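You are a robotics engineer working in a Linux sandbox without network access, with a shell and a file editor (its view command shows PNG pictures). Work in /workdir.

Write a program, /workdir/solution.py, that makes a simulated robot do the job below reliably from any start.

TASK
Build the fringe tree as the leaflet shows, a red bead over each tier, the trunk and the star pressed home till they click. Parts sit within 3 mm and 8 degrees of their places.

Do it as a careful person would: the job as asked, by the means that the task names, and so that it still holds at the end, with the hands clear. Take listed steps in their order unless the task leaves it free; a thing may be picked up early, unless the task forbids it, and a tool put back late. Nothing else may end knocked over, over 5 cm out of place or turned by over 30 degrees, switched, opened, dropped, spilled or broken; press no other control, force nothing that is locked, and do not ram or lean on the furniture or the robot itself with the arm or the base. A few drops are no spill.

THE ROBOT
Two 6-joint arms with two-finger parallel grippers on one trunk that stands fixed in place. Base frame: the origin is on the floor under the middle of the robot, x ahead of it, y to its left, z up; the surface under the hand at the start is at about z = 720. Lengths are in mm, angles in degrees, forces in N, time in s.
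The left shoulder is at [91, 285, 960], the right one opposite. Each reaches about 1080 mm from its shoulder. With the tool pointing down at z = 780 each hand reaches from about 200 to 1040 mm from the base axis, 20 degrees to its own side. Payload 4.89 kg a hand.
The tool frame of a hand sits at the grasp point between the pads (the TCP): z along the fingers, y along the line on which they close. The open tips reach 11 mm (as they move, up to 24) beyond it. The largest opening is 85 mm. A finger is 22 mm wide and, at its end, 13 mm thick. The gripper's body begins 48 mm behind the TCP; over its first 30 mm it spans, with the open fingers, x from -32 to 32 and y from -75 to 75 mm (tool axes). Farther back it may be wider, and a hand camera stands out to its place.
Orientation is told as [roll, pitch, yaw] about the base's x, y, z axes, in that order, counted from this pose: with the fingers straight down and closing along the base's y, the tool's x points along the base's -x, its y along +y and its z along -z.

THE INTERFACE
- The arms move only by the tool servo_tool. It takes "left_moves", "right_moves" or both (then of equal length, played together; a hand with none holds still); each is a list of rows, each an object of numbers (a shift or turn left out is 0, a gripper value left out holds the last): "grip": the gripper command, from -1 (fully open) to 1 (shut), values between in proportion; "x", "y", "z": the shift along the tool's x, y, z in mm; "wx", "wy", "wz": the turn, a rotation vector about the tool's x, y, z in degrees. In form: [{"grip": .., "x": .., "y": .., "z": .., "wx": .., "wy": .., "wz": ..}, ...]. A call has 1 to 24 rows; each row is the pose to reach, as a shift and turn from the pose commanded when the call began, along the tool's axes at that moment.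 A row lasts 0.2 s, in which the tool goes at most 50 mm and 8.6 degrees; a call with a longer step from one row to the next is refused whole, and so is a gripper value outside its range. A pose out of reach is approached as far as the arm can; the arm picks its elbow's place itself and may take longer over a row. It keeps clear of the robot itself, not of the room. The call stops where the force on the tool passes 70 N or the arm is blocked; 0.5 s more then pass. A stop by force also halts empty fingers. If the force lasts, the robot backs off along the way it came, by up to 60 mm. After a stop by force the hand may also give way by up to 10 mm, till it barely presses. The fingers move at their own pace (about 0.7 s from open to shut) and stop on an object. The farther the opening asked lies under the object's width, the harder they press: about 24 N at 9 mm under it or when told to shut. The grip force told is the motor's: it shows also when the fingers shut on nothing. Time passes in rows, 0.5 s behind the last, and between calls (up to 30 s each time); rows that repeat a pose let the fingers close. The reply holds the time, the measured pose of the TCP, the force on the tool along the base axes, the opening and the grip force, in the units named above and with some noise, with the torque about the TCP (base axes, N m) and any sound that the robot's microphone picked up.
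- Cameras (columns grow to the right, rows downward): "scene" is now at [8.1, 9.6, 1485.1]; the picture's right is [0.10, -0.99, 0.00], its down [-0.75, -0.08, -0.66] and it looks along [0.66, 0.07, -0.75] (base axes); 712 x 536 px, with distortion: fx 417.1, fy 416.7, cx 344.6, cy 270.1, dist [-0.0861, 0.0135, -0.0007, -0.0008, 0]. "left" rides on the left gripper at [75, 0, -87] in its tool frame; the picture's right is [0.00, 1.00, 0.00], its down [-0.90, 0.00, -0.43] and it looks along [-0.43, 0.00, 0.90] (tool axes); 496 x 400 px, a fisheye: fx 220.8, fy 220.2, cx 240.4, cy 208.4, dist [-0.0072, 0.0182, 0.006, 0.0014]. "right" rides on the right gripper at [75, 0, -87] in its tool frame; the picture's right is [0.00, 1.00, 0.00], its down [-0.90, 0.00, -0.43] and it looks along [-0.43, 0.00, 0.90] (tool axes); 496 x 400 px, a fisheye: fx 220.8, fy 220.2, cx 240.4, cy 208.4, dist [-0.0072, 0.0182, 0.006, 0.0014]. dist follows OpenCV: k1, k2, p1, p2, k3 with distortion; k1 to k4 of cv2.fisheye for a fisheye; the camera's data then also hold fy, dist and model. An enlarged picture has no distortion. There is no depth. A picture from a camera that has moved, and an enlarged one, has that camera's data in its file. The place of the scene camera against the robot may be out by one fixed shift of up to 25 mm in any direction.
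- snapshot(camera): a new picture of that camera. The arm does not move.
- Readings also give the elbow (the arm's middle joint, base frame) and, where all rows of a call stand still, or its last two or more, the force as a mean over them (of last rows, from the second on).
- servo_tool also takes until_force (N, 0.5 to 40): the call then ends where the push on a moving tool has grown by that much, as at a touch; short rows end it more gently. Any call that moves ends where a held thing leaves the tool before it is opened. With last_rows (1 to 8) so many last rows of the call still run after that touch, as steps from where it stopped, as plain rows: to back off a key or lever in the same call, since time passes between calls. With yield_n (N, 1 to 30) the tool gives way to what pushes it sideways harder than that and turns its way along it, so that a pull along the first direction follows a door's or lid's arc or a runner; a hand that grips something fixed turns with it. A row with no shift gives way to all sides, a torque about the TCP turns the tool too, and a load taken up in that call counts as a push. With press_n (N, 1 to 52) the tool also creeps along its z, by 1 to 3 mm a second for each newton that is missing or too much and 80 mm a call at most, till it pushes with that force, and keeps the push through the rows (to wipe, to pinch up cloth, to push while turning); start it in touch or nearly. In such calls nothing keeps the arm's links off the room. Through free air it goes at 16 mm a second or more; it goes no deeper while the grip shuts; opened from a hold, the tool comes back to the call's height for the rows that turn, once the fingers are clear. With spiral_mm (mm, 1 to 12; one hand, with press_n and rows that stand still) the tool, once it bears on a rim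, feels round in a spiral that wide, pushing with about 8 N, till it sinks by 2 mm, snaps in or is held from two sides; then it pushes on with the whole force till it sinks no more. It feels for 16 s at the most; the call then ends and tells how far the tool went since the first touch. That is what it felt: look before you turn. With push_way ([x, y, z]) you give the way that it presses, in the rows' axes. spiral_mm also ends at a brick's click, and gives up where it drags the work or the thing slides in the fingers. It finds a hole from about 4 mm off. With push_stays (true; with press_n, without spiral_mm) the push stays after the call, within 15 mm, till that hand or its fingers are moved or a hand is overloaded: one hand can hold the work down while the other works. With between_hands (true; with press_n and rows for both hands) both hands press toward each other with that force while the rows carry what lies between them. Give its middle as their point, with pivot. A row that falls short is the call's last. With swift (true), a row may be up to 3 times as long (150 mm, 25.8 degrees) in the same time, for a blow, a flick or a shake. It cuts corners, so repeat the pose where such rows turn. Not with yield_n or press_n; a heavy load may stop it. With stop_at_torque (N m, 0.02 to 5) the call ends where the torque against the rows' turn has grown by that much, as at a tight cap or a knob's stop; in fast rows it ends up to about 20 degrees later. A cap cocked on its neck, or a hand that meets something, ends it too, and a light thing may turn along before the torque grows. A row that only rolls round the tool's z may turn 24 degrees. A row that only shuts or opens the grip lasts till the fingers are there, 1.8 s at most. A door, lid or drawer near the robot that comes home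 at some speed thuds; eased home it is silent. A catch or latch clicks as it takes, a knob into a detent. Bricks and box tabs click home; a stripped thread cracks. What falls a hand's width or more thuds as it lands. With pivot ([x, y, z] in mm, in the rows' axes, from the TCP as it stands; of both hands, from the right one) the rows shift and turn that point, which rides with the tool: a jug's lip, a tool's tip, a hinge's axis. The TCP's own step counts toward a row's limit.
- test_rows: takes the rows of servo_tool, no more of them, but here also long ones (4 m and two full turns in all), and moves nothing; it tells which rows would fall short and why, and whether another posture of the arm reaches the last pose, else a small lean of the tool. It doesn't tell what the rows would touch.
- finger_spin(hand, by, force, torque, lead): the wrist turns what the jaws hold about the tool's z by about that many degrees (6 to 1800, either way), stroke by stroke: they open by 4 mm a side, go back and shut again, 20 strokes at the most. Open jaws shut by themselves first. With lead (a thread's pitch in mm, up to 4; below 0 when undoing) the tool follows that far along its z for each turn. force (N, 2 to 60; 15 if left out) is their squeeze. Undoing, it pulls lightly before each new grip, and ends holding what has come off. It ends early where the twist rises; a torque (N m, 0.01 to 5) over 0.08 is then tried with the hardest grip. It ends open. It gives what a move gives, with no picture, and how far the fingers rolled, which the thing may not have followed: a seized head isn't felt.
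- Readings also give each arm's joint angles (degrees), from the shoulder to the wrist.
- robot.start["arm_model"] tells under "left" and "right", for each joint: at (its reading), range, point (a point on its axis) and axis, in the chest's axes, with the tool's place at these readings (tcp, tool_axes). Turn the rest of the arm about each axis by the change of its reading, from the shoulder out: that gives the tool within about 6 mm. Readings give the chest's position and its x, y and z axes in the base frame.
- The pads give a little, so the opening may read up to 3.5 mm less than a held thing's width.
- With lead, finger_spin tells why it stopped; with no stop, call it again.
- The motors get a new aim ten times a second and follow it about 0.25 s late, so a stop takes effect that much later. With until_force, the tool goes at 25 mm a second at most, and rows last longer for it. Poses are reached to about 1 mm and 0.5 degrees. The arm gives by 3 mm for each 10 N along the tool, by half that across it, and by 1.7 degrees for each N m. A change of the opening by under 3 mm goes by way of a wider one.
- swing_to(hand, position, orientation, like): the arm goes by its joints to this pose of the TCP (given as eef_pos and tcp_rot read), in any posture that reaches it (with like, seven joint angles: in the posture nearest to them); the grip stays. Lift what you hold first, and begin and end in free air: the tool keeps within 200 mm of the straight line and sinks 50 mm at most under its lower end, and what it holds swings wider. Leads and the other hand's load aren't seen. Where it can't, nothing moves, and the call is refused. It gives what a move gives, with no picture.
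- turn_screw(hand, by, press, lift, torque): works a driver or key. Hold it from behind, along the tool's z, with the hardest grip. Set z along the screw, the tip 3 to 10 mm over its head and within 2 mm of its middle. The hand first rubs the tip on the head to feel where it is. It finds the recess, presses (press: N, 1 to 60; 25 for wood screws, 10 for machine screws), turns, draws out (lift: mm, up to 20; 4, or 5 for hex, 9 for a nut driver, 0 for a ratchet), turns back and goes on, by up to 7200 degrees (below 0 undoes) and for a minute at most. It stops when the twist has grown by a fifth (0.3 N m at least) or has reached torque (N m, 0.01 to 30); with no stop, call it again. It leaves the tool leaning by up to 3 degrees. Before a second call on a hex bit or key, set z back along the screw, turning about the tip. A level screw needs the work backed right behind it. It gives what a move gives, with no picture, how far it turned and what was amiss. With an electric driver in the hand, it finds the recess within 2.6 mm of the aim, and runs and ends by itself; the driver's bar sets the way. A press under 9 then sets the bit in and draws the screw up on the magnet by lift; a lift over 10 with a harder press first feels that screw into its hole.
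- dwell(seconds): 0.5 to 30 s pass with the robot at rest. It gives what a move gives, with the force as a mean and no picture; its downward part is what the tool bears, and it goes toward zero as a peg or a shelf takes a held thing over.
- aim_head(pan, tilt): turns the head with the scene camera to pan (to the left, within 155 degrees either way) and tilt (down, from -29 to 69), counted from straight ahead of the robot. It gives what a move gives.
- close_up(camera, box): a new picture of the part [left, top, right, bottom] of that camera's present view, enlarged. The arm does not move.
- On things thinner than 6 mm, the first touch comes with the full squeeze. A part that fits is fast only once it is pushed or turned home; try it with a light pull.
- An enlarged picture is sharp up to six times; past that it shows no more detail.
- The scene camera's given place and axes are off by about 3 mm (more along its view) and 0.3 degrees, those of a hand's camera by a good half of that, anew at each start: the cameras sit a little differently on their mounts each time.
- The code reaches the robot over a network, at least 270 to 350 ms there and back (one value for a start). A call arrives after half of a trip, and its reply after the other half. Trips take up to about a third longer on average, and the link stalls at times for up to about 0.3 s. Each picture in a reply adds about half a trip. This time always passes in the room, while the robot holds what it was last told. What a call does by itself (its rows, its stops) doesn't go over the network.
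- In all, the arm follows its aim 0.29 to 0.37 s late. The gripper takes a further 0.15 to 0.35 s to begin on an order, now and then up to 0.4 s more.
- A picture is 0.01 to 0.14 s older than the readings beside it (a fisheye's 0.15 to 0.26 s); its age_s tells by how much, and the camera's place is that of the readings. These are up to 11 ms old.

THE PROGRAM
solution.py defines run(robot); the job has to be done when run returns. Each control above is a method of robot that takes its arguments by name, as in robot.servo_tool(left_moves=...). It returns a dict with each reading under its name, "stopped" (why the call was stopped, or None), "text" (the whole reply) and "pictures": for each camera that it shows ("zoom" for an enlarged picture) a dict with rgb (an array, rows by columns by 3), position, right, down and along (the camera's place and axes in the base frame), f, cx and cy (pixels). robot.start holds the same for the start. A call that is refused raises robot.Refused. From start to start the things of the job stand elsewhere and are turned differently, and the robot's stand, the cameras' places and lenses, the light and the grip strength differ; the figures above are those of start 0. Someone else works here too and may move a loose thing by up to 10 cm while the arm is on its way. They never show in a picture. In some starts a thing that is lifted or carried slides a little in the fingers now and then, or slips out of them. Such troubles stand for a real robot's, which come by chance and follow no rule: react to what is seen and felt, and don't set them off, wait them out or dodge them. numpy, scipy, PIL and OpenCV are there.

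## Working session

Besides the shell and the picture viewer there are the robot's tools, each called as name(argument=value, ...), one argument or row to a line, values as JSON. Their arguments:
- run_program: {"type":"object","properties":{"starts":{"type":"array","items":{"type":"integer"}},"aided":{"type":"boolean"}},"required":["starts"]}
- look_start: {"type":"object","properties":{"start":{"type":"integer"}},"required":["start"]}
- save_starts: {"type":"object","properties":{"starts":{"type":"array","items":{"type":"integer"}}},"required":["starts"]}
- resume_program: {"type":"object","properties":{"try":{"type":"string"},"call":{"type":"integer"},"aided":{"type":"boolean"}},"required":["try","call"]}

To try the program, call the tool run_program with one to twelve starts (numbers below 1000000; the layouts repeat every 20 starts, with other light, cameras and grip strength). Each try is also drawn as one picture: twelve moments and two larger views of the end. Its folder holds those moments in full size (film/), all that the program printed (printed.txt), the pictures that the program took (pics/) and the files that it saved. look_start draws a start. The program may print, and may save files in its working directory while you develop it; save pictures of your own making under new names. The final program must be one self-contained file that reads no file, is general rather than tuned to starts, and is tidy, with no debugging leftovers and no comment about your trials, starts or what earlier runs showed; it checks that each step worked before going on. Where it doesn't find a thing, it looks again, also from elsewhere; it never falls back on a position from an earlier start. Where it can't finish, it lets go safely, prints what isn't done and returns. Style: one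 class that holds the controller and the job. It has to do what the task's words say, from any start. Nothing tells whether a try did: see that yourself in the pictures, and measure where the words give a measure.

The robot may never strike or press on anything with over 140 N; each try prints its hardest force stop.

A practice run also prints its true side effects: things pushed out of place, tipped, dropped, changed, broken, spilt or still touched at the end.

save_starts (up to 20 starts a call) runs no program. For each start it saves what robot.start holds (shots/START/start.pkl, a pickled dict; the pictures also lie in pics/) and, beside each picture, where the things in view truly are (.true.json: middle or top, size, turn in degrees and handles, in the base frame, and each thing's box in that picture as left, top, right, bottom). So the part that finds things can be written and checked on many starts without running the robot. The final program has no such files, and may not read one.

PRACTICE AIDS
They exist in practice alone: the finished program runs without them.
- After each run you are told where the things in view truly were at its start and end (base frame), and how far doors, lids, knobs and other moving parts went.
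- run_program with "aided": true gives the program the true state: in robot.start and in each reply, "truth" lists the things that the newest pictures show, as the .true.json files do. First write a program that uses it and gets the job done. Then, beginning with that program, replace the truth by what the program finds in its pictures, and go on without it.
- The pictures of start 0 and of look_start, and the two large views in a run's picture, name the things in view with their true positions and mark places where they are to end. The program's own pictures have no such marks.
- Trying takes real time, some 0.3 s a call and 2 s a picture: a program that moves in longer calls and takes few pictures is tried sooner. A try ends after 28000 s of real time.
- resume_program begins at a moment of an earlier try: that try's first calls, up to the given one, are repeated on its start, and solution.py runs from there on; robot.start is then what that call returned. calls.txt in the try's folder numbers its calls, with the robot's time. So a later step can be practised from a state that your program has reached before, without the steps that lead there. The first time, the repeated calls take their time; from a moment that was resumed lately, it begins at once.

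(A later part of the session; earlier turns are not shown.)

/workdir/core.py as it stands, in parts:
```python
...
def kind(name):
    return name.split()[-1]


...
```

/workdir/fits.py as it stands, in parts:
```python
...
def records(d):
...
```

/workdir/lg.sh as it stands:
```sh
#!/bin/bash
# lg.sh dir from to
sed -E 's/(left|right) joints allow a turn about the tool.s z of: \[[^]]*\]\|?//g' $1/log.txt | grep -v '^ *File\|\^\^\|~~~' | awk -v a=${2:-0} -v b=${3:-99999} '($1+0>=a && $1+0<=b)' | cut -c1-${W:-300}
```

View /workdir/runs/019_start3/film.png

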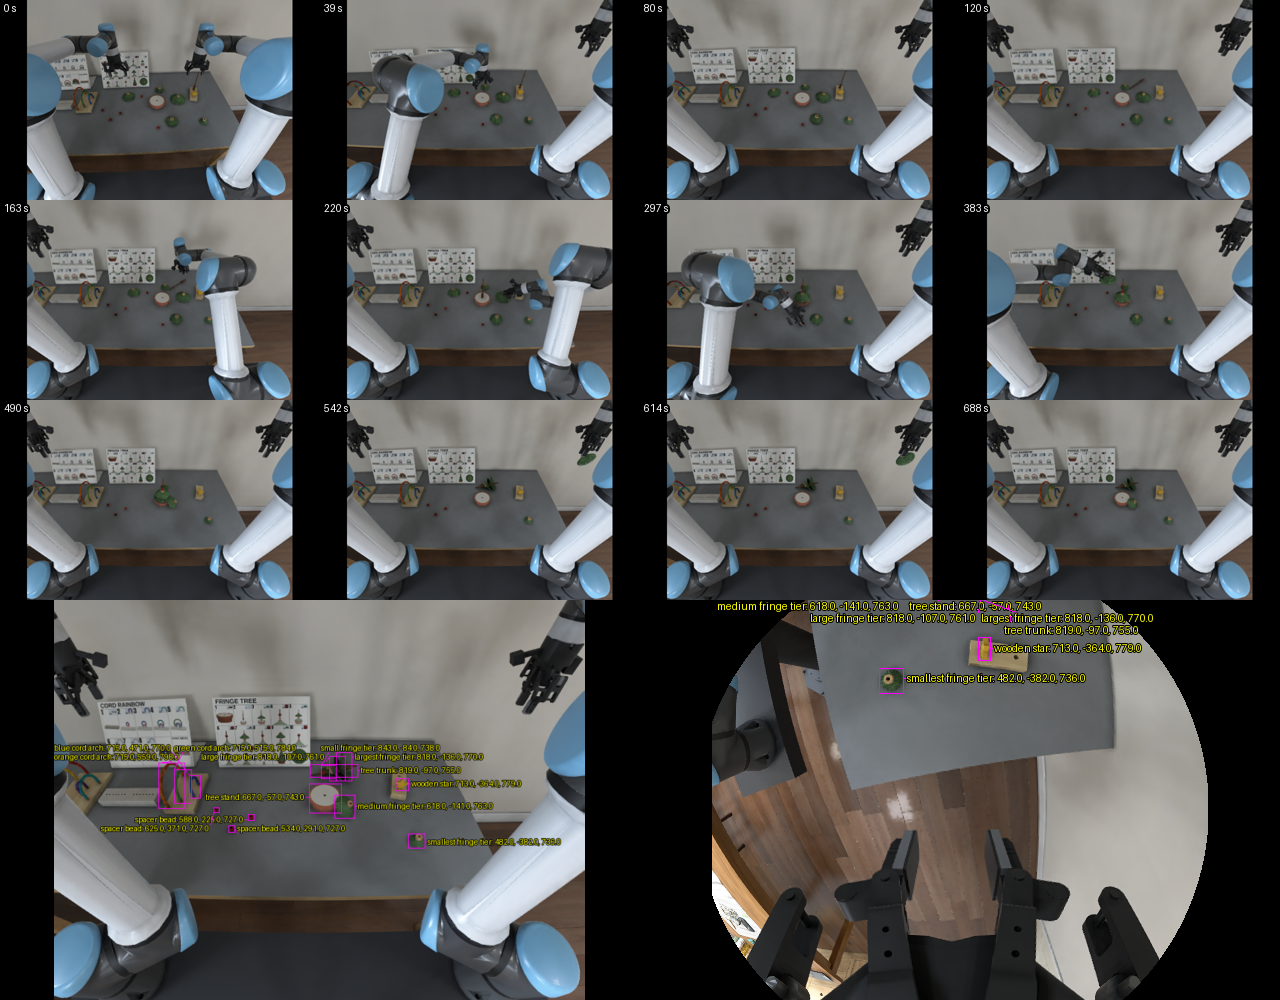

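```bash
cd /workdir && W=170 ./lg.sh runs/019_start3 228 262 | grep -v "plan_pick" | tail -62; for s in 7 ; do W=170 ./lg.sh runs/019_start$s 0 400 | grep -v plan_pick | grep -B14 -A3 '!!' | tail -90; done
```

```text
 228  473.5    FIT 126 locate medium tier [497.2, -151.8, 748.8] moved [0.2, 0.0, 0.0] turn [-0.0, 0.0, 0.0] share 0.96 ERR [0.2, -0.8, 0.8] tilt 0/0
 229  476.6      servo r 7 {'until_force': 5} [505.3, -157.6, 776.0] F [0.6, 0.1, -0.6] w 42.7 0.0 
 230  478.1      servo r 2  [505.1, -158.5, 776.0] F [0.0, -0.5, 0.8] w 42.7 0.1 
 231  480.0      servo r 1  [505.1, -158.6, 776.2] F [-0.3, 0.9, -0.5] w 25.7 27.5 
 231  480.0   held [-14.3, 0.0, 25.6] tilt 0.1
 232  485.0     servo r 17  [720.2, -144.5, 1028.6] F [0.6, 0.5, -1.1] w 50.3 0.2 heard: thud
 232  485.0   !! mount medium tier RuntimeError('DROP')
 232  485.0  mount medium tier
 233  489.4     servo r 15  [599.0, -573.6, 1198.9] F [-0.5, -0.3, 0.5] w 50.3 0.0 
 234  489.4   FIT 127 find_tree trunk [666.8, -55.3, 742.7] moved [0.4, -0.2, -0.0] turn [-0.0, 0.0, -0.0] share 0.80 ERR [0.8, -0.3, 0.7] tilt 0/0
 234  489.4   sits
 235  489.4    FIT 128 sits trunk [671.7, -54.9, 743.3] moved [5.3, 0.2, 0.6] turn [-0.0, 0.0, 0.0] share 0.12 ERR [5.7, 0.1, 1.3] tilt 0/0
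 235  489.4   -> False load None
 235  489.4   survey
 237  489.4    REC tier scene [608.0, -136.0] -> None 1.2s 0.47 #130 medium tier ERR [10.1, -9.1, -17.9] tilt 22/44
 238  489.4    REC tier scene [934.0, 54.0] -> None 0.9s 0.23 #137 medium tier ERR [309.9, 197.7, -0.7] tilt 21/44
 238  489.4   things smallest(479, -385) small(831, -88) bead(586, 226) bead(623, 373) bead(531, 292) star(713, -367) stand [666.3, -55.1, 766.7]
 239  499.2     servo l 14  [718.0, 134.4, 1061.2] F [-0.1, 0.4, 0.2] w 85.0 0.1 
 241  499.2   REC tier left [917.0, 49.0] -> None 0.9s 0.25 #143 medium tier ERR [310.8, 198.5, -13.0] tilt 22/44
 242  499.2   REC tier left [910.0, 130.0] -> None 1.1s 0.11 #151 medium tier ERR [312.2, 260.6, 0.9] tilt 27/44
 243  507.1     servo l 13  [419.7, 394.3, 1060.3] F [-0.5, -0.2, -0.2] w 85.0 0.0 
 245  507.1   REC tier left [624.0, -177.0] -> medium tier 0.4s 0.82 #154 medium tier ERR [3.2, -8.9, -7.0] tilt 45/44
 245  507.1   ->  medium tier [621.8, -155.1, 765.6] right az 159 gap 13
 245  507.1   pick right
 246  512.3      servo l 10  [598.9, 570.0, 1199.0] F [-0.7, -0.3, 0.4] w 85.0 0.1 
 247  517.1      servo r 17  [645.8, -181.5, 896.3] F [-0.4, -0.1, -0.2] w 43.2 0.0 
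 248  517.1    FIT 159 locate medium tier [617.6, -145.1, 770.8] moved [7.6, -9.2, -1.5] turn [1.2, 1.0, -0.0] share 0.93 ERR [-1.0, 0.9, -1.9] tilt 44/44
 249  519.9      servo r 5  [619.0, -167.4, 814.3] F [-0.4, 0.7, 0.3] w 43.5 0.1 
 250  519.9    FIT 160 locate medium tier [618.1, -146.4, 773.9] moved [-1.2, -1.4, 2.8] turn [0.4, 1.1, 0.0] share 0.89 ERR [-0.3, -0.5, 1.1] tilt 44/44
 251  523.1      servo r 7 {'until_force': 5} [621.5, -167.9, 794.2] F [-0.3, 0.4, 0.1] w 43.5 0.2 
 252  524.5      servo r 2  [620.6, -167.0, 794.1] F [0.4, -0.1, 0.8] w 43.5 0.1 
 253  526.0      servo r 2  [620.3, -167.8, 794.2] F [0.1, -0.8, 0.4] w 43.5 0.1 
 254  528.4      servo r 1  [619.7, -167.7, 794.2] F [0.1, 0.2, 0.2] w 25.3 27.1 
 254  528.4   held [-13.4, 0.0, 26.3] tilt 43.6
 255  533.5     servo r 17  [720.7, -148.6, 1025.4] F [-0.6, 0.4, -0.1] w 24.7 26.7 heard: pop
 256  533.5   inspect
 256  533.5    FIT 161 inspect medium tier [714.4, -139.9, 997.7] moved [-0.8, 1.1, -0.6] turn [-0.1, -0.0, -0.0] share 0.59 ERR [2.3, 1.1, 2.7] tilt 0/11
 256  533.5   held [-14.4, -1.1, 26.0] tilt 0.3
 257  533.5   FIT 162 find_tip trunk [666.3, -55.1, 742.7] moved [0.0, 0.0, 0.0] turn [0.0, 0.0, 0.0] share 0.00 ERR [-152.7, 41.9, 93.7] tilt 0/108
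 257  533.5   !! mount medium tier RuntimeError('the top of the trunk is not where it was')
 257  533.5  mount medium tier
 258  540.5     servo r 22  [599.5, -571.9, 1199.4] F [-0.7, 0.0, -0.4] w 24.7 27.0 
 259  540.5   FIT 163 find_tree trunk [659.7, -55.9, 742.7] moved [-6.6, -0.8, 0.0] turn [-0.0, -0.0, 0.0] share 0.02 ERR [-159.3, 41.1, 93.7] tilt 0/108
 260  540.5   FIT 164 find_tree trunk [701.8, -49.8, 742.7] moved [35.4, 5.3, 0.0] turn [-0.0, 0.0, -0.0] share 0.10 ERR [-117.2, 47.2, 93.7] tilt 0/108
 260  540.5   survey
 261  540.5   things smallest(479, -385) small(831, -88) bead(586, 226) bead(623, 373) bead(531, 292) star(713, -367) stand [666.3, -55.1, 766.7]
 262  548.7     servo r 21  [647.5, -156.7, 1029.8] F [0.1, -0.7, -0.1] w 24.7 26.6 
 242  483.0   ->  medium tier [639.8, -127.9, 766.4] right az 36 gap 14
 242  483.0   pick right
 243  488.9      servo r 12  [616.4, -152.5, 909.8] F [0.1, 0.7, -0.3] w 43.3 0.1 
 243  488.9   !! mount medium tier RuntimeError('the right arm was stopped on its way')
 243  488.9  mount medium tier
 244  493.6     servo r 17  [597.4, -569.4, 1199.7] F [-0.3, -0.1, -0.3] w 43.3 0.0 
 245  493.6   FIT 222 find_tree trunk [604.6, -30.5, 742.8] moved [1.3, -0.9, -0.0] turn [0.0, -0.0, -0.0] share 0.78 ERR [1.6, -0.5, 0.8] tilt 0/0
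 245  493.6   sits
 246  493.6    FIT 223 sits trunk [607.5, -22.3, 743.2] moved [4.1, 7.4, 0.4] turn [-0.0, 0.0, -0.0] share 0.23 ERR [4.5, 7.7, 1.2] tilt 0/0
 246  493.6   -> False load None
 246  493.6   survey
 247  493.6   things smallest(502, -326) small(701, 404) bead(704, 314) bead(755, 271) star(684, -329) bead(527, 276) medium(639, -127) stand [603.3, -29.7, 766.8]
 247  493.6   ->  medium tier [639.8, -127.9, 766.4] right az 144 gap 14
 247  493.6   pick right
 248  501.3      servo r 20  [678.8, -154.8, 892.1] F [-0.2, 0.6, 0.1] w 43.3 0.1 
 249  501.3    FIT 224 locate medium tier [658.3, -122.8, 764.7] moved [-14.5, -12.7, -0.1] turn [-0.7, 1.2, 0.0] share 0.31 ERR [16.7, 3.3, -7.3] tilt 42/44
 249  501.3   !! mount medium tier RuntimeError('the medium tier is not where it was')
 249  501.3  mount medium tier
 250  507.3     servo r 20  [598.8, -569.9, 1199.8] F [0.5, 0.8, 0.4] w 43.3 0.1 
 251  507.3   FIT 225 find_tree trunk [604.7, -30.4, 742.8] moved [1.3, -0.8, -0.0] turn [0.0, -0.0, -0.0] share 0.78 ERR [1.7, -0.4, 0.8] tilt 0/0
--
 255  507.3    REC tier scene [885.0, 108.0] -> None 0.9s 0.23 #236 medium tier ERR [248.6, 228.6, -1.1] tilt 28/44
 255  507.3   things smallest(502, -326) small(701, 404) bead(704, 314) bead(755, 271) star(684, -329) bead(527, 276) stand [603.3, -29.7, 766.8]
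 256  516.9     servo l 14  [720.3, 129.7, 1059.9] F [-0.3, -0.7, 0.2] w 85.2 0.1 
 258  516.9   REC tier left [663.0, -109.0] -> None 1.2s 0.85 #241 medium tier ERR [-3.0, -8.3, -13.8] tilt 43/44
 259  516.9   REC tier left [869.0, 104.0] -> None 1.0s 0.21 #248 medium tier ERR [249.0, 229.2, -8.9] tilt 19/44
 260  516.9   REC tier left [862.0, 187.0] -> None 0.8s 0.25 #255 medium tier ERR [240.4, 315.1, -4.6] tilt 21/44
 261  526.2     servo l 14  [420.4, 399.6, 1059.3] F [-0.4, 0.3, 0.3] w 85.2 0.0 
 263  526.2   REC tier left [880.0, 94.0] -> None 0.3s 0.20 #262 medium tier ERR [243.5, 235.8, -8.1] tilt 26/44
 264  530.7     servo l 9  [598.9, 570.2, 1201.2] F [0.3, -0.2, 0.7] w 85.2 0.0 
 265  534.9     servo r 14  [721.9, -130.9, 1060.2] F [0.1, 0.6, 0.9] w 85.2 0.0 
 267  534.9   REC tier right [653.0, -108.0] -> medium tier 2.0s 0.95 #268 medium tier ERR [-2.4, -1.8, -5.3] tilt 42/44
 267  534.9   ->  medium tier [639.4, -127.8, 766.7] right az 36 gap 10
 267  534.9   pick right
 268  541.9      servo r 12  [616.0, -154.1, 908.5] F [0.3, 0.6, 0.1] w 43.2 0.1 
 268  541.9   !! mount medium tier RuntimeError('the right arm was stopped on its way')
 268  541.9  mount medium tier
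 269  546.8     servo r 17  [600.3, -568.7, 1200.4] F [-0.9, 0.1, 0.3] w 43.2 0.0 
 270  546.8   FIT 269 find_tree trunk [604.5, -30.5, 742.8] moved [1.1, -0.9, -0.0] turn [0.0, -0.0, -0.0] share 0.78 ERR [1.5, -0.5, 0.8] tilt 0/0
 270  546.8   sits
 271  546.8    FIT 270 sits trunk [607.0, -22.1, 743.1] moved [3.7, 7.5, 0.3] turn [-0.0, 0.0, -0.0] share 0.20 ERR [4.0, 7.9, 1.1] tilt 0/0
 271  546.8   -> False load None
 271  546.8   survey
 272  546.8   things smallest(502, -326) small(701, 404) bead(704, 314) bead(755, 271) star(684, -329) bead(527, 276) medium(639, -127) stand [603.3, -29.7, 766.8]
 272  546.8   ->  medium tier [639.4, -127.8, 766.7] right az 144 gap 14
 272  546.8   pick right
 273  555.2      servo r 20  [673.7, -156.4, 888.9] F [-0.1, 0.5, 0.0] w 43.2 0.1 
 274  555.2    FIT 271 locate medium tier [636.0, -129.1, 768.5] moved [3.3, 2.0, 1.3] turn [0.9, -2.1, 0.0] share 0.29 ERR [-6.1, -3.1, -3.4] tilt 43/44
 274  555.2   !! mount medium tier RuntimeError('the medium tier is not where it was')
 274  555.2  mount medium tier
 275  561.2     servo r 20  [599.5, -568.9, 1202.5] F [0.3, 0.1, -0.5] w 43.2 0.0 
 276  561.2   FIT 272 find_tree trunk [604.6, -30.4, 742.8] moved [1.3, -0.8, -0.0] turn [0.0, -0.0, -0.0] share 0.79 ERR [1.6, -0.4, 0.8] tilt 0/0
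--
 280  561.2    REC tier scene [885.0, 108.0] -> None 1.6s 0.23 #283 medium tier ERR [245.0, 212.4, -6.9] tilt 16/44
 280  561.2   things smallest(502, -326) small(701, 404) bead(704, 314) bead(755, 271) star(684, -329) bead(527, 276) stand [603.3, -29.7, 766.8]
 281  573.7     servo l 14  [720.5, 130.4, 1058.4] F [0.2, -0.2, 1.4] w 85.2 0.1 
 283  573.7   REC tier left [663.0, -108.0] -> None 1.7s 0.65 #291 medium tier ERR [-2.5, -7.3, -12.2] tilt 42/44
 284  573.7   REC tier left [867.0, 105.0] -> None 2.0s 0.21 #295 medium tier ERR [249.0, 229.0, -8.8] tilt 19/44
 285  573.7   REC tier left [862.0, 188.0] -> None 1.5s 0.31 #301 medium tier ERR [238.2, 315.0, -5.3] tilt 21/44
 286  585.3     servo l 14  [419.5, 400.2, 1059.9] F [-0.8, 0.2, 1.1] w 85.2 0.1 
 288  585.3   REC tier left [881.0, 93.0] -> None 0.6s 0.20 #307 medium tier ERR [242.2, 237.2, -9.2] tilt 31/44
 289  590.4     servo l 9  [599.9, 569.0, 1202.3] F [-0.1, 0.4, 0.8] w 85.2 0.0 
 290  594.7     servo r 14  [719.6, -130.6, 1059.8] F [0.1, 1.1, -0.4] w 85.1 0.1 
 292  594.7   REC tier right [653.0, -109.0] -> medium tier 2.1s 0.94 #315 medium tier ERR [-2.2, -2.2, -5.1] tilt 42/44
 292  594.7   ->  medium tier [639.6, -128.2, 766.8] right az 36 gap 10
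 292  594.7   pick right
 293  601.9      servo r 12  [617.0, -154.8, 909.6] F [0.2, 0.0, -0.3] w 43.1 0.0 
 293  601.9   !! mount medium tier RuntimeError('the right arm was stopped on its way')
 293  601.9  mount medium tier
 294  606.8     servo r 17  [599.9, -570.1, 1200.0] F [0.0, 0.6, -0.1] w 43.1 0.1 
 295  606.8   FIT 316 find_tree trunk [604.8, -30.5, 742.8] moved [1.5, -0.9, -0.0] turn [0.0, -0.0, -0.0] share 0.77 ERR [1.8, -0.5, 0.8] tilt 0/0
--
 298  614.1      servo r 16  [627.1, -350.0, 1040.4] F [-0.6, -0.3, -0.6] w 43.1 0.0 
 299  618.3      servo r 16  [629.1, -123.5, 903.5] F [-0.2, -0.2, -0.2] w 43.1 0.1 
 300  618.3    FIT 318 locate medium tier [641.7, -126.8, 772.7] moved [-3.9, 3.3, 3.9] turn [0.6, 0.4, -0.0] share 0.94 ERR [-0.1, -0.7, 0.8] tilt 43/44
 301  621.1      servo r 5  [643.6, -136.9, 822.0] F [-0.6, -0.2, -0.3] w 43.1 0.0 
 302  621.1    FIT 319 locate medium tier [641.6, -127.2, 774.6] moved [-1.0, -0.1, 1.6] turn [-0.1, 1.5, 0.0] share 0.93 ERR [-0.3, -1.0, 2.8] tilt 44/44
 303  624.1      servo r 7 {'until_force': 5} [643.0, -137.4, 801.4] F [0.6, 0.7, 0.1] w 43.1 0.0 
 304  626.6      servo r 1  [643.0, -137.3, 801.5] F [0.0, 0.3, -0.3] w 24.2 38.0 
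 304  626.6   held [-12.6, -0.0, 25.9] tilt 44.0
 305  631.3     servo r 16  [630.2, -260.3, 975.0] F [-0.6, 0.0, -0.2] w 24.2 38.4 
 306  635.5     servo r 16  [673.0, -112.5, 1026.7] F [0.7, -0.5, -0.2] w 24.2 37.2 
 307  635.5   inspect
 307  635.5    FIT 320 inspect medium tier [665.5, -103.0, 1001.2] moved [0.3, -0.4, 0.8] turn [0.0, 2.0, -0.0] share 0.47 ERR [6.7, -7.2, 0.3] tilt 2/34
 307  635.5   held [-11.8, 0.4, 25.6] tilt 1.8
 308  635.5   FIT 321 find_tip trunk [603.1, -29.9, 742.8] moved [-0.2, -0.2, -0.0] turn [0.0, -0.0, -0.0] share 0.24 ERR [1.1, -0.9, 0.8] tilt 0/0
 308  635.5   !! mount medium tier RuntimeError('the top of the trunk is not where it was')
 308  635.5  put_back
 309  641.5     servo r 16  [640.4, -245.7, 993.1] F [0.3, -0.3, -0.7] w 24.2 38.0 
 310  645.5     servo r 15  [642.9, -135.9, 842.1] F [-0.5, -1.0, -0.7] w 24.2 37.7 
```

```bash
cd /workdir && ls runs | sed 's/_start.*//' | sort | uniq -c | tr '\n' ' '; echo; grep -H '!!' runs/01[2-9]_start*/log.txt | grep -i 'slip' | cut -c1-150; python - <<'EOF'
from fits import *
import collections
G=collections.defaultdict(list)
for d in sorted(glob.glob('runs/01[3-9]_start*')):
    try: R=records(d)
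    except Exception as e: print(d,e); continue
    for r in R:
        if r['caller']=='inspect' and not r['name'].startswith('fallen'):
            a=r['args']; m=a[1].T@(r['out'][0]-a[0]); 
            if r['name']=='trunk': m=a[1].T@(r['out'][0]+r['out'][1][:,2]*70-a[0]-a[1][:,2]*70)
            G[kind(r['name'])].append((round(float(np.linalg.norm(m)),1),np.round(m,1).tolist(),d[5:].replace('start','')))
for k,v in G.items(): print(k,len(v),sorted(v)[::-1][:9])
EOF
```

```text
      1 002       1 003       1 004       1 005       1 006      12 007       3 008       2 009       3 010       4 011       5 012      12 013       6 014       6 015      12 016       1 017      12 018      12 019 
runs/013_start12/log.txt: 149  335.4   !! thread RuntimeError('the medium tier slipped out of the fingers')
runs/013_start8/log.txt:  75  174.3   !! thread RuntimeError('the bead slipped out of the fingers')
runs/016_start22/log.txt: 257  535.6   !! mount bead RuntimeError('the bead slipped out of the fingers')
runs/018_start22/log.txt: 192  374.6   !! mount bead RuntimeError('the bead slipped out of the fingers')
runs/018_start22/log.txt: 291  579.8   !! mount bead RuntimeError('the bead slipped out of the fingers')
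runs/018_start32/log.txt:  60  108.2   !! mount trunk RuntimeError('the bead slipped out of the fingers')
runs/019_start3/log.txt:  76  144.5   !! mount trunk RuntimeError('the fallen trunk slipped out of the fingers')Traceback (most recent call last):
  File "<stdin>", line 8, in <module>
KeyError: 'name'
```

```bash
cd /workdir && f(){ echo "== $1"; W=175 ./lg.sh runs/019_start$1 $2 $3 | grep -v "plan_pick\|sits\|False load\|find_tree\|make_room" ; }; f 9 63 76; f 16 62 82; f 17 62 104 | grep -v 'gap 3'
```

```text
== 9
  63  119.7     servo r 19  [601.3, -567.3, 1199.5] F [-0.5, -0.2, 0.5] w 33.2 0.0 
  64  119.7   survey
  66  119.7    REC trunk scene [560.0, -23.0] -> fallen trunk 2.4s 0.92 #84 fallen trunk ERR [30.2, 4.9, -39.0] tilt 92/66; 0.04 #83 trunk 
  66  119.7   things smallest(279, -134) medium(453, -54) small(378, 439) largest(715, 10) large(621, 256) bead(302, 201) bead(368, 105) bead(432, 302) bead(465, 216) bead(336
  66  119.7    ->  medium tier [453.8, -54.0, 748.8] right az 80 gap 41
  66  119.7    ->  largest tier [715.3, 10.6, 756.7] right az 50 gap 47
  66  119.7    ->  large tier [621.3, 256.9, 752.7] left az -30 gap 36
  66  119.7    ->  bead [368.1, 105.1, 720.8] right az 70 gap 34
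  66  119.7    ->  bead [465.6, 216.8, 720.8] left az -90 gap 34
  66  119.7   shift
  66  119.7    -> {'steep': True} fallen trunk [566.9, -65.7, 731.7] right az 85 gap 18
  66  119.7    pick right
  67  130.0       servo r 19  [571.7, 8.7, 859.2] F [0.7, -0.5, 0.6] w 26.3 0.1 
  68  130.0     FIT 89 locate fallen trunk [570.9, -56.7, 731.4] moved [0.0, -3.4, 9.3] turn [0.7, 0.0, 0.0] share 0.16 ERR [35.6, 13.8, -39.3] tilt 92/66
  68  130.0   !! mount trunk RuntimeError('the fallen trunk is not where it was')
  68  130.0  mount trunk
  69  135.9     servo r 19  [604.7, -567.4, 1202.7] F [-0.3, 0.8, 0.4] w 26.3 0.2 
  70  135.9   survey
  72  135.9    REC trunk scene [560.0, -18.0] -> fallen trunk 2.6s 0.92 #92 fallen trunk ERR [30.1, 4.9, -38.8] tilt 92/66; 0.05 #91 trunk 
  72  135.9   things smallest(279, -134) medium(453, -54) small(378, 439) largest(715, 10) large(621, 256) bead(302, 201) bead(368, 105) bead(432, 302) bead(465, 216) bead(336
  72  135.9    ->  medium tier [453.8, -54.0, 748.8] right az 80 gap 41
  72  135.9    ->  largest tier [715.3, 10.6, 756.7] right az 50 gap 47
  72  135.9    ->  large tier [621.3, 256.9, 752.7] left az -30 gap 36
  72  135.9    ->  bead [368.1, 105.1, 720.8] right az 70 gap 34
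  72  135.9    ->  bead [465.6, 216.8, 720.8] left az -90 gap 34
  72  135.9   shift
  72  135.9    -> {'steep': True} fallen trunk [566.7, -65.7, 731.9] left az -95 gap 18
  72  135.9    pick left
  73  147.2       servo l 21  [570.3, 9.7, 857.1] F [-0.1, 1.0, -0.2] w 26.1 0.0 
  74  147.2     FIT 97 locate fallen trunk [563.6, -83.8, 732.5] moved [-0.0, 1.7, -18.4] turn [-3.3, -0.0, 0.0] share 0.09 ERR [20.9, -12.9, -38.2] tilt 92/66
  74  147.2   !! mount trunk RuntimeError('the fallen trunk is not where it was')
  74  147.2  mount trunk
  75  151.6     servo l 12  [669.4, 340.9, 1091.8] F [0.1, -0.2, 0.2] w 26.1 0.0 
  76  154.7     servo l 11  [600.4, 567.5, 1200.7] F [0.5, 0.3, -0.6] w 26.1 0.0 
== 16
  62  121.0     servo r 18  [598.2, -570.2, 1196.3] F [-0.5, -0.3, 0.0] w 32.5 0.1 
  63  121.0   survey
  65  121.0    REC trunk scene [359.0, -106.0] -> fallen trunk 2.4s 0.95 #85 fallen trunk ERR [-1.1, -1.6, 0.3] tilt 92/92; 0.05 #84 trunk 
  65  121.0   things smallest(372, -258) small(560, 290) medium(327, 22) largest(784, -67) large(357, 402) bead(354, -95) bead(605, 439) bead(317, 248) bead(366, 185) bead(652
  65  121.0    ->  medium tier [327.6, 22.1, 748.5] left az -120 gap 31
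  65  121.0    ->  bead [354.2, -95.5, 720.5] right az 160 gap 30
  65  121.0    ->  bead [652.3, 85.4, 720.5] right az 130 gap 7
  65  121.0   ->  fallen trunk [360.4, -167.9, 732.0] right az 84 gap 26
  65  121.0   pick right
  66  131.5      servo r 19  [371.1, -81.5, 860.0] F [-0.3, -0.2, 0.1] w 25.5 0.1 
  67  131.5    FIT 90 locate fallen trunk [362.2, -166.0, 732.0] moved [-0.0, -1.6, 2.1] turn [0.2, -0.0, -0.0] share 0.90 ERR [1.0, 0.3, 0.3] tilt 92/92
  68  134.3      servo r 5  [368.2, -81.1, 771.2] F [0.5, -0.9, -0.3] w 25.5 0.1 
  69  134.3    FIT 91 locate fallen trunk [362.1, -166.2, 732.0] moved [0.0, 0.1, -0.2] turn [0.0, -0.0, 0.0] share 0.92 ERR [0.9, 0.1, 0.3] tilt 92/92
  70  137.1      servo r 7 {'until_force': 5} [370.4, -83.1, 758.1] F [0.0, 0.4, 1.1] w 25.5 0.0 TOUCH 6
  70  137.1   !! mount trunk RuntimeError('the fingers met something on their way to the fallen trunk')
  70  137.1  mount trunk
  71  142.6     servo r 21  [598.3, -570.2, 1200.9] F [0.5, -0.3, -0.1] w 25.5 0.0 
  72  142.6   survey
  74  142.6    REC trunk scene [359.0, -106.0] -> fallen trunk 2.3s 0.94 #94 fallen trunk ERR [-1.1, -1.6, 0.3] tilt 92/92; 0.07 #93 trunk 
  74  142.6   things smallest(372, -258) small(560, 290) medium(327, 22) largest(784, -67) large(357, 402) bead(354, -95) bead(605, 439) bead(317, 248) bead(366, 185) bead(652
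  74  142.6    ->  medium tier [327.6, 22.1, 748.5] left az -120 gap 31
  74  142.6    ->  bead [354.2, -95.5, 720.5] right az 160 gap 30
  74  142.6    ->  bead [652.3, 85.4, 720.5] right az 130 gap 7
  74  142.6   ->  fallen trunk [360.4, -168.0, 732.0] right az 84 gap 26
  74  142.6   pick right
  75  152.9      servo r 19  [369.6, -84.1, 858.6] F [0.0, 0.5, 0.6] w 25.5 0.1 
  76  152.9    FIT 99 locate fallen trunk [362.0, -166.2, 732.0] moved [0.0, -1.4, 1.9] turn [0.2, -0.0, -0.0] share 0.92 ERR [0.7, 0.1, 0.3] tilt 92/92
  77  155.9      servo r 5  [370.0, -79.8, 770.2] F [0.5, 0.0, -0.3] w 25.5 0.2 
  78  155.9    FIT 100 locate fallen trunk [362.0, -166.5, 732.0] moved [0.0, -0.1, -0.3] turn [0.0, -0.0, 0.0] share 0.91 ERR [0.8, -0.2, 0.4] tilt 92/92
  79  158.8      servo r 7 {'until_force': 5} [372.4, -79.4, 757.3] F [0.0, 1.0, 1.2] w 25.5 0.0 TOUCH 7
  79  158.8   !! mount trunk RuntimeError('the fingers met something on their way to the fallen trunk')
  79  158.8  mount trunk
  80  164.4     servo r 21  [600.3, -570.3, 1200.4] F [0.3, 0.5, 0.1] w 25.5 0.1 
  81  164.4   survey
== 17
  62  113.0     servo r 19  [598.8, -569.9, 1202.0] F [0.5, -0.4, 0.1] w 32.4 0.1 
  63  113.0   survey
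  65  113.0    REC trunk scene [617.0, -15.0] -> fallen trunk 8.8s 1.00 #86 fallen trunk ERR [6.1, 0.6, -5.8] tilt 65/63; 0.07 #79 trunk 
  65  113.0   things smallest(382, -231) medium(556, -81) large(563, 268) small(695, 429) largest(767, -42) bead(427, 106) bead(444, 336) bead(450, -56) bead(344, 438) bead(72
  65  113.0    ->  medium tier [556.2, -81.9, 748.6] right az 80 gap 64
  65  113.0    ->  large tier [563.8, 268.5, 752.6] left az -80 gap 52
  65  113.0    ->  bead [427.8, 106.4, 720.7] right az 80 gap 27
  65  113.0   ->  fallen trunk [637.4, -46.6, 719.7] right az 112 gap 28
  65  113.0   pick right
  66  129.6      servo r 20  [616.8, 3.2, 883.4] F [0.7, 0.5, 0.4] w 26.0 0.1 
  67  129.6    FIT 90 locate fallen trunk [624.2, -23.2, 727.5] moved [4.3, 3.1, 27.4] turn [-1.5, -2.8, 0.0] share 0.72 ERR [-8.8, 20.7, 6.5] tilt 62/63
  68  132.1      servo r 5  [594.1, 36.9, 809.2] F [0.2, -0.1, 0.1] w 26.0 0.0 
  69  132.1    FIT 91 locate fallen trunk [625.8, -25.3, 728.4] moved [-2.0, -0.6, -1.9] turn [-0.1, -0.4, -0.0] share 0.77 ERR [-7.2, 18.2, 8.1] tilt 61/63
  70  134.9      servo r 7 {'until_force': 5} [599.4, 32.6, 788.8] F [0.4, 0.0, 0.7] w 26.0 0.0 TOUCH 7
  71  136.3      servo r 2  [598.9, 33.1, 788.8] F [1.4, -2.3, 2.4] w 26.4 0.0 
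  72  137.6      servo r 2  [598.8, 33.1, 788.5] F [1.8, -0.9, 2.9] w 26.4 1.2 
  73  139.0      servo r 2  [598.6, 33.0, 788.4] F [3.9, -4.3, 7.7] w 26.6 0.9 
  74  140.8      servo r 1  [597.9, 33.6, 789.2] F [0.8, -2.7, 9.4] w 7.4 27.9 
  74  140.8   held [-77.7, 0.0, 43.7] tilt 61.5
  75  145.4     servo r 16  [604.3, 20.7, 872.8] F [0.3, -0.2, -0.6] w 7.4 28.1 
  76  145.4   FIT 92 plant_trunk stand [590.6, 99.4, 766.6] moved [-0.1, -1.5, 0.0] turn [-0.0, -0.0, 0.0] share 0.80 ERR [0.6, -1.6, 0.6] tilt 0/0
  77  147.8     servo r 5  [593.5, 77.1, 874.3] F [-0.9, 0.0, 0.2] w 7.4 28.1 
  78  147.8   FIT 93 side_view stand [590.4, 101.1, 766.6] moved [-0.1, 1.7, -0.0] turn [-0.0, 0.0, 0.0] share 0.94 ERR [0.4, 0.1, 0.6] tilt 0/0
  78  147.8   inspect
  78  147.8    FIT 94 inspect fallen trunk [591.7, 89.7, 786.8] moved [-9.7, 0.0, -1.2] turn [-0.0, 4.2, 0.0] share 0.66 ERR [0.2, -0.0, 19.5] tilt 4/4
  78  147.8   held [-81.3, -0.0, 34.6] tilt 4.0
  78  147.8   push_home 24.0
  79  150.4      servo r 5  [593.5, 80.3, 862.4] F [-1.7, 1.0, 17.6] w 7.4 27.9 
  80  151.7      servo r 2  [594.3, 81.4, 858.4] F [-0.8, 0.8, 16.9] w 7.4 27.8 
  81  153.1      servo r 2  [594.2, 80.6, 856.0] F [-1.0, 0.7, 17.1] w 7.4 27.5 
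  81  153.1    lower 8 5
  82  155.5       servo r 7 {'until_force': 5} [594.0, 80.9, 846.8] F [-1.2, -0.2, 13.8] w 7.4 27.0 
  82  155.5    -> -0.32 load [591.5, 98.9, 760.3]
  82  155.5    lower 10 7
  83  157.3       servo r 11 {'until_force': 7} [593.7, 80.9, 844.1] F [0.5, 0.7, 2.2] w 7.4 28.2 TOUCH 5
  83  157.3    -> 17.05 load [591.3, 99.3, 757.6]
  84  159.8      servo r 8 {'press_n': 12} [593.6, 80.4, 843.9] F [-1.5, 0.6, 10.8] w 7.4 28.2 
  85  162.4      servo r 8 {'press_n': 20} [593.8, 80.4, 843.8] F [0.0, -0.5, 18.8] w 7.4 27.7 
  86  164.9      servo r 8 {'press_n': 30} [593.7, 80.3, 843.4] F [0.6, 1.7, 27.4] w 7.4 27.8 
  87  167.3      servo r 7  [593.3, 82.0, 861.7] F [-0.4, -0.4, -0.6] w 7.4 27.5 
  87  167.3   !! mount trunk RuntimeError('the fallen trunk did not click home')
  87  167.3  mount trunk
  88  172.2     servo r 18  [656.2, -228.1, 1058.7] F [-1.1, -0.4, 0.5] w 7.4 27.9 
  89  176.5     servo r 17  [598.9, -570.6, 1199.5] F [-0.2, -0.6, -1.6] w 7.4 27.5 
  90  176.5   survey
  91  176.5   things smallest(382, -231) medium(556, -81) large(563, 268) small(695, 429) largest(767, -42) bead(427, 106) bead(444, 336) bead(450, -56) bead(344, 438) bead(72
  92  182.4     servo r 16  [648.1, -212.6, 1049.3] F [0.1, 0.6, 0.0] w 7.4 28.4 
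  93  186.6     servo r 16  [604.1, 21.9, 877.5] F [0.2, 0.2, -0.7] w 7.4 28.2 
  94  186.6   FIT 96 plant_trunk stand [590.6, 99.4, 766.6] moved [0.0, 0.0, 0.0] turn [0.0, 0.0, 0.0] share 0.00 ERR [0.6, -1.6, 0.6] tilt 0/0
  94  186.6   !! mount trunk RuntimeError('the stand is not where it was')
  94  186.6  mount trunk
  95  191.7     servo r 17  [650.2, -255.2, 1065.5] F [-0.6, 0.5, 0.1] w 7.4 28.1 
  96  195.9     servo r 16  [599.1, -569.4, 1199.4] F [0.4, 0.4, 0.0] w 7.4 27.3 
  97  195.9   survey
  98  195.9   things smallest(382, -231) medium(556, -81) large(563, 268) small(695, 429) largest(767, -42) bead(427, 106) bead(444, 336) bead(450, -56) bead(344, 438) bead(72
  98  195.9   put_back
  99  201.7      servo r 16  [670.2, -248.6, 1017.8] F [-1.1, 0.4, 0.2] w 7.4 27.4 
 100  205.8      servo r 16  [596.9, 35.7, 827.7] F [0.3, 0.4, 0.4] w 7.4 27.7 
 100  205.8    lower 15 4
 101  209.6       servo r 16 {'until_force': 4} [597.3, 34.8, 790.0] F [-0.1, 0.2, 0.4] w 7.4 27.7 TOUCH 15
 101  209.6    -> 6.73 load [626.0, -25.6, 732.2]
 101  209.6    let_go
 102  211.1       servo r 1  [597.3, 34.8, 790.0] F [1.8, -0.1, 0.1] w 23.9 0.1 
 103  213.1       servo r 5  [603.7, 14.1, 856.0] F [-0.2, -0.5, 0.4] w 23.9 0.0 
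 103  213.1   ->  fallen trunk [625.8, -25.3, 728.4] right az 114 gap 28
 103  213.1   pick right
 104  215.6      servo r 3  [601.7, 19.2, 897.1] F [0.2, 0.2, 0.2] w 26.5 0.2 
```

```bash
cd /workdir && python - <<'EOF'
from fits import *
import collections
G=collections.defaultdict(list)
for d in sorted(glob.glob('runs/01[4-9]_start*')):
    try: R=records(d)
    except Exception as e: print(d,e); continue
    for r in R:
        if r.get('caller')=='inspect' and 'name' in r and not r['name'].startswith('fallen'):
            a=r['args']; m=a[1].T@(r['out'][0]-a[0]); 
            if r['name']=='trunk': m=a[1].T@(r['out'][0]+r['out'][1][:,2]*70-a[0]-a[1][:,2]*70)
            G[kind(r['name'])].append((round(float(np.linalg.norm(m)),1),np.round(m,1).tolist(),d[5:].replace('start','')))
for k,v in G.items(): print(k,len(v),sorted(v)[::-1][:12],'\n')
EOF
W=170 ./lg.sh runs/013_start12 144 150;  W=170 ./lg.sh runs/013_start8 70 76
f(){ echo "== $1"; W=175 ./lg.sh runs/019_start$1 0 9999 | grep -v "plan_pick\|sits\|False load\|find_tree\|make_room\|mount" | awk '/DROP/{n=0} {a[NR]=$0} END{for(i=NR-'$2';i<=NR-'$3';i++)print a[i]}' ; }; f 1 9 0; f 13 12 2; f 19 12 2; f 4 14 2; f 5 6 0
```

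```text
trunk 27 [(2.4, [-0.7, -0.2, 2.3], '018_29'), (1.9, [-1.9, 0.0, 0.3], '019_19'), (1.8, [0.4, 0.1, 1.8], '016_22'), (1.8, [-0.6, -0.1, 1.6], '019_7'), (1.8, [-0.9, -0.2, 1.6], '018_20'), (1.7, [0.2, -0.2, 1.7], '018_27'), (1.7, [-0.0, -0.1, 1.7], '018_22'), (1.7, [-0.4, -0.2, 1.6], '016_37'), (1.7, [-1.3, -0.1, 1.1], '018_12'), (1.5, [-0.9, 0.2, 1.2], '016_39'), (1.4, [-0.4, -0.4, 1.3], '016_38'), (1.4, [-0.9, -0.2, 1.0], '018_28')] 

tier 166 [(1.8, [0.3, -0.6, -1.7], '016_39'), (1.7, [1.6, -0.5, 0.0], '018_32'), (1.6, [-0.1, -0.9, 1.3], '016_39'), (1.5, [-0.2, -1.0, 1.1], '018_29'), (1.5, [-0.3, -1.1, 1.0], '016_39'), (1.5, [-0.8, 1.1, -0.6], '019_3'), (1.5, [-1.2, 0.7, 0.6], '016_39'), (1.4, [1.1, -0.8, 0.0], '019_0'), (1.4, [0.2, -0.3, 1.4], '019_4'), (1.4, [-0.0, -1.0, 0.9], '018_29'), (1.4, [-0.2, 0.2, 1.3], '016_25'), (1.3, [1.0, -0.4, 0.6], '018_22')] 

bead 153 [(5.5, [5.3, -0.4, -1.4], '016_25'), (4.2, [4.1, -0.8, 0.7], '019_0'), (4.0, [3.8, -0.5, -1.0], '018_29'), (4.0, [3.7, -0.4, -1.3], '018_30'), (3.7, [-0.5, 0.1, 3.7], '016_37'), (3.7, [-3.7, -0.4, -0.2], '018_34'), (3.3, [3.2, 0.5, 0.6], '019_4'), (3.2, [-2.5, -1.1, 1.7], '016_39'), (3.1, [2.7, 0.0, -1.6], '016_25'), (3.1, [-0.2, -0.6, 3.0], '016_32'), (3.0, [2.8, 0.2, 1.2], '016_26'), (2.9, [2.1, -0.5, 1.9], '019_0')] 

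star 24 [(5.4, [1.5, 0.1, -5.2], '016_36'), (2.3, [-0.2, -0.1, 2.3], '018_20'), (2.2, [0.4, -0.1, 2.2], '018_27'), (2.2, [0.1, -0.1, 2.1], '016_37'), (2.1, [0.5, -0.1, 2.0], '018_22'), (2.0, [0.5, -0.1, 1.9], '018_29'), (1.9, [0.5, -0.1, 1.8], '019_0'), (1.9, [0.3, -0.3, 1.9], '016_39'), (1.8, [0.5, -0.2, 1.7], '018_34'), (1.6, [0.2, -0.1, 1.6], '019_6'), (1.5, [0.9, -0.1, 1.2], '016_32'), (1.4, [1.2, -0.1, 0.6], '018_33')] 

 144  323.9   FIT 35 locate medium tier [303.6, -126.2, 748.6] moved [-0.1, -2.2, -0.0] turn [-0.0, -0.0, -0.0] share 0.98 ERR [0.6, -1.2, 0.6] ttilt 0
 145  326.7     servo r 5  [309.9, -137.5, 797.2] F [0.2, -0.5, 0.2] w 43.0 0.0 
 146  326.7   FIT 36 locate medium tier [303.3, -126.1, 748.6] moved [0.3, 0.2, 0.1] turn [0.0, 0.0, 0.0] share 0.96 ERR [0.3, -1.1, 0.6] ttilt 0
 147  329.6     servo r 7 {'until_force': 5} [309.0, -136.6, 775.4] F [0.0, 0.0, 0.2] w 43.0 0.1 
 148  331.9     servo r 1  [309.3, -135.9, 775.5] F [-0.1, 0.8, 0.9] w 25.7 29.9 
 148  331.9  held [-13.3, -0.2, 26.0] tilt 0.1
 148  331.9  thread
 149  335.4     servo r 21  [433.7, -82.1, 897.1] F [-0.5, -1.3, -1.2] w 0.0 24.0 stopped in row 10 (right hand): the held thing left the tool; the commanded pose is now 
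 149  335.4   !! thread RuntimeError('the medium tier slipped out of the fingers')
 149  335.4  survey
 149  335.4   park
 150  340.5      servo r 18  [599.5, -569.5, 1198.0] F [-0.7, -0.1, -0.5] w 0.0 23.9 
  70  164.7     servo l 5  [444.0, 262.8, 767.6] F [0.5, 0.5, -0.2] w 38.9 0.1 
  71  164.7   FIT 22 locate bead [444.0, 253.7, 720.2] moved [-0.1, -0.5, 0.1] turn [0.0, -0.1, -0.0] share 0.95 ERR [-0.0, -0.3, 0.2] ttilt 0
  72  167.9     servo l 7 {'until_force': 5} [446.0, 266.3, 743.8] F [-0.6, -0.2, -0.4] w 38.9 0.0 
  73  169.3     servo l 2  [444.6, 265.1, 744.7] F [0.5, 0.1, 0.1] w 38.9 0.0 
  74  170.9     servo l 1  [444.3, 265.2, 744.7] F [-0.3, -0.2, 0.9] w 20.6 24.4 
  74  170.9  held [-11.4, 0.5, 24.5] tilt 0.2
  74  170.9  thread
  75  174.3     servo l 15  [543.5, 206.6, 917.8] F [0.2, 1.9, 0.0] w 0.0 19.6 stopped in row 11 (left hand): the held thing left the tool; the commanded pose is now the 
  75  174.3   !! thread RuntimeError('the bead slipped out of the fingers')
  75  174.3  survey
  75  174.3   park
  76  178.6      servo l 14  [598.5, 570.0, 1198.1] F [-0.7, -0.1, 0.2] w 0.0 19.5 
== 1
 403  846.4   survey
 404  846.4   things star(553, -204) stand [580.9, -64.0, 766.9]
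 404  846.4   shift
 405  846.4   survey
 406  846.4   things star(553, -204) stand [580.9, -64.0, 766.9]
 406  846.4   shift
 407  846.4   survey
 408  846.4   things star(553, -204) stand [580.9, -64.0, 766.9]
 408  846.4   shift
 408  846.4  END 11 84.371917892
== 13
 429  934.5     servo r 14  [709.8, -439.9, 1049.9] F [0.5, 0.3, 0.4] w 71.6 0.0 
 430  938.3     servo r 14  [600.7, -570.8, 1198.0] F [0.1, -0.1, 0.2] w 71.6 0.0 
 431  938.3   survey
 433  938.3    REC star scene [671.0, -185.0] -> fallen star 4.7s 0.86 #290 fallen star ERR [-6.5, -0.7, 5.8] tilt 85/70; 0.38 #282 star 
 433  938.3   things fallen star(667, -155) stand [669.1, 51.5, 766.7]
 433  938.3   ->  fallen star [667.6, -155.4, 746.3] right az -87 gap 5
 433  938.3   pick right
 434  950.1      servo r 14  [720.4, -406.4, 1024.0] F [0.8, -0.6, -0.6] w 71.6 0.1 
 435  954.0      servo r 14  [677.6, -193.9, 879.5] F [0.2, -0.6, 0.1] w 71.6 0.2 
 436  954.0    FIT 294 locate fallen star [670.7, -159.1, 756.1] moved [-9.8, 1.6, 4.7] turn [1.1, -0.2, 8.5] share 0.07 ERR [-3.9, -4.5, 15.8] tilt 85/70
 437  958.7    servo r 14  [712.1, -441.1, 1050.6] F [0.0, 0.4, -0.1] w 71.6 0.0 
== 19
 464 1006.2   REC star left [510.0, 9.0] -> None 3.5s 0.69 #516 fallen star ERR [0.8, -7.9, -7.8] tilt 75/144; 0.22 #507 star 
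 465 1013.7     servo l 9  [601.5, 568.5, 1200.4] F [-1.0, 0.5, 0.2] w 85.2 0.0 
 466 1017.9     servo r 14  [720.1, -134.5, 1061.4] F [-0.8, -0.5, -0.4] w 85.1 0.0 
 468 1017.9   REC star right [511.0, 9.0] -> None 2.9s 0.60 #530 star ERR [8.5, -5.2, 18.2] tilt 2/144; 0.16 #529 fallen star 
 469 1025.6     servo r 13  [417.3, -401.2, 1059.0] F [1.1, 0.5, 0.4] w 85.1 0.1 
 471 1025.6   REC star right [507.0, 9.0] -> fallen star 3.4s 0.75 #549 fallen star ERR [-1.0, -2.1, 2.6] tilt 81/144; 0.21 #535 star 
 471 1025.6   ->  fallen star [497.3, 32.1, 741.9] left az -64 gap 6
 471 1025.6   pick left
 472 1033.4      servo r 9  [603.5, -572.1, 1197.9] F [-0.6, 0.2, 0.1] w 85.1 0.0 
 473 1039.0      servo l 21  [507.1, 4.7, 871.7] F [0.2, -0.6, -0.1] w 71.1 0.2 
 474 1039.0    FIT 550 locate fallen star [498.1, 26.1, 742.2] moved [0.7, -1.9, 5.7] turn [-0.7, -9.7, 1.8] share 0.20 ERR [-0.5, -6.9, 7.7] tilt 71/144
== 4
 481 1064.0   REC tier left [533.0, 103.0] -> None 1.3s 0.37 #595 smallest tier ERR [-8.0, 12.2, 21.4] tilt 17/123
 482 1064.0   REC tier left [762.0, 36.0] -> None 1.7s 0.18 #604 smallest tier ERR [229.7, -51.1, 23.1] tilt 26/123
 483 1064.0   REC tier left [760.0, 122.0] -> None 2.0s 0.26 #608 smallest tier ERR [240.4, 25.0, 14.1] tilt 15/123
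 484 1075.4     servo l 14  [422.3, 402.9, 1061.5] F [0.2, 0.0, 0.6] w 85.0 0.0 
 486 1075.4   REC tier left [532.0, 106.0] -> None 1.5s 0.63 #612 smallest tier ERR [-1.9, 1.6, 7.2] tilt 16/123
 487 1075.4   REC tier left [777.0, 23.0] -> None 0.6s 0.26 #622 smallest tier ERR [218.9, -59.0, 33.4] tilt 51/123
 488 1082.6     servo l 9  [599.2, 571.1, 1200.3] F [0.4, -0.2, -0.2] w 85.0 0.1 
 489 1086.8     servo r 14  [719.8, -126.7, 1058.7] F [0.6, 0.1, 0.0] w 85.1 0.0 
 491 1086.8   REC tier right [533.0, 103.0] -> None 0.8s 0.19 #626 smallest tier ERR [8.3, -14.0, 16.7] tilt 16/123
 492 1086.8   REC tier right [759.0, 46.0] -> None 1.8s 0.21 #633 smallest tier ERR [231.6, -57.4, 21.8] tilt 41/123
 493 1095.5     servo r 14  [417.8, -401.7, 1061.1] F [0.0, -1.2, 0.2] w 85.1 0.2 
 495 1095.5   REC tier right [775.0, 65.0] -> None 0.4s 0.29 #639 smallest tier ERR [229.1, -44.2, 20.9] tilt 52/123
 496 1095.5   REC tier right [766.0, 131.0] -> None 0.5s 0.19 #643 smallest tier ERR [248.5, 29.3, 17.7] tilt 6/123
== 5
 379  765.2   survey
 380  765.2   things star(638, -313) fallen bead(516, 17) stand [563.2, -61.4, 766.8]
 380  765.2   shift
 382  765.2   survey
 383  765.2   things star(638, -313) fallen bead(516, 17) stand [563.2, -61.4, 766.8]
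 383  765.2   shift
 383  765.2  END 10 78.3967613
```

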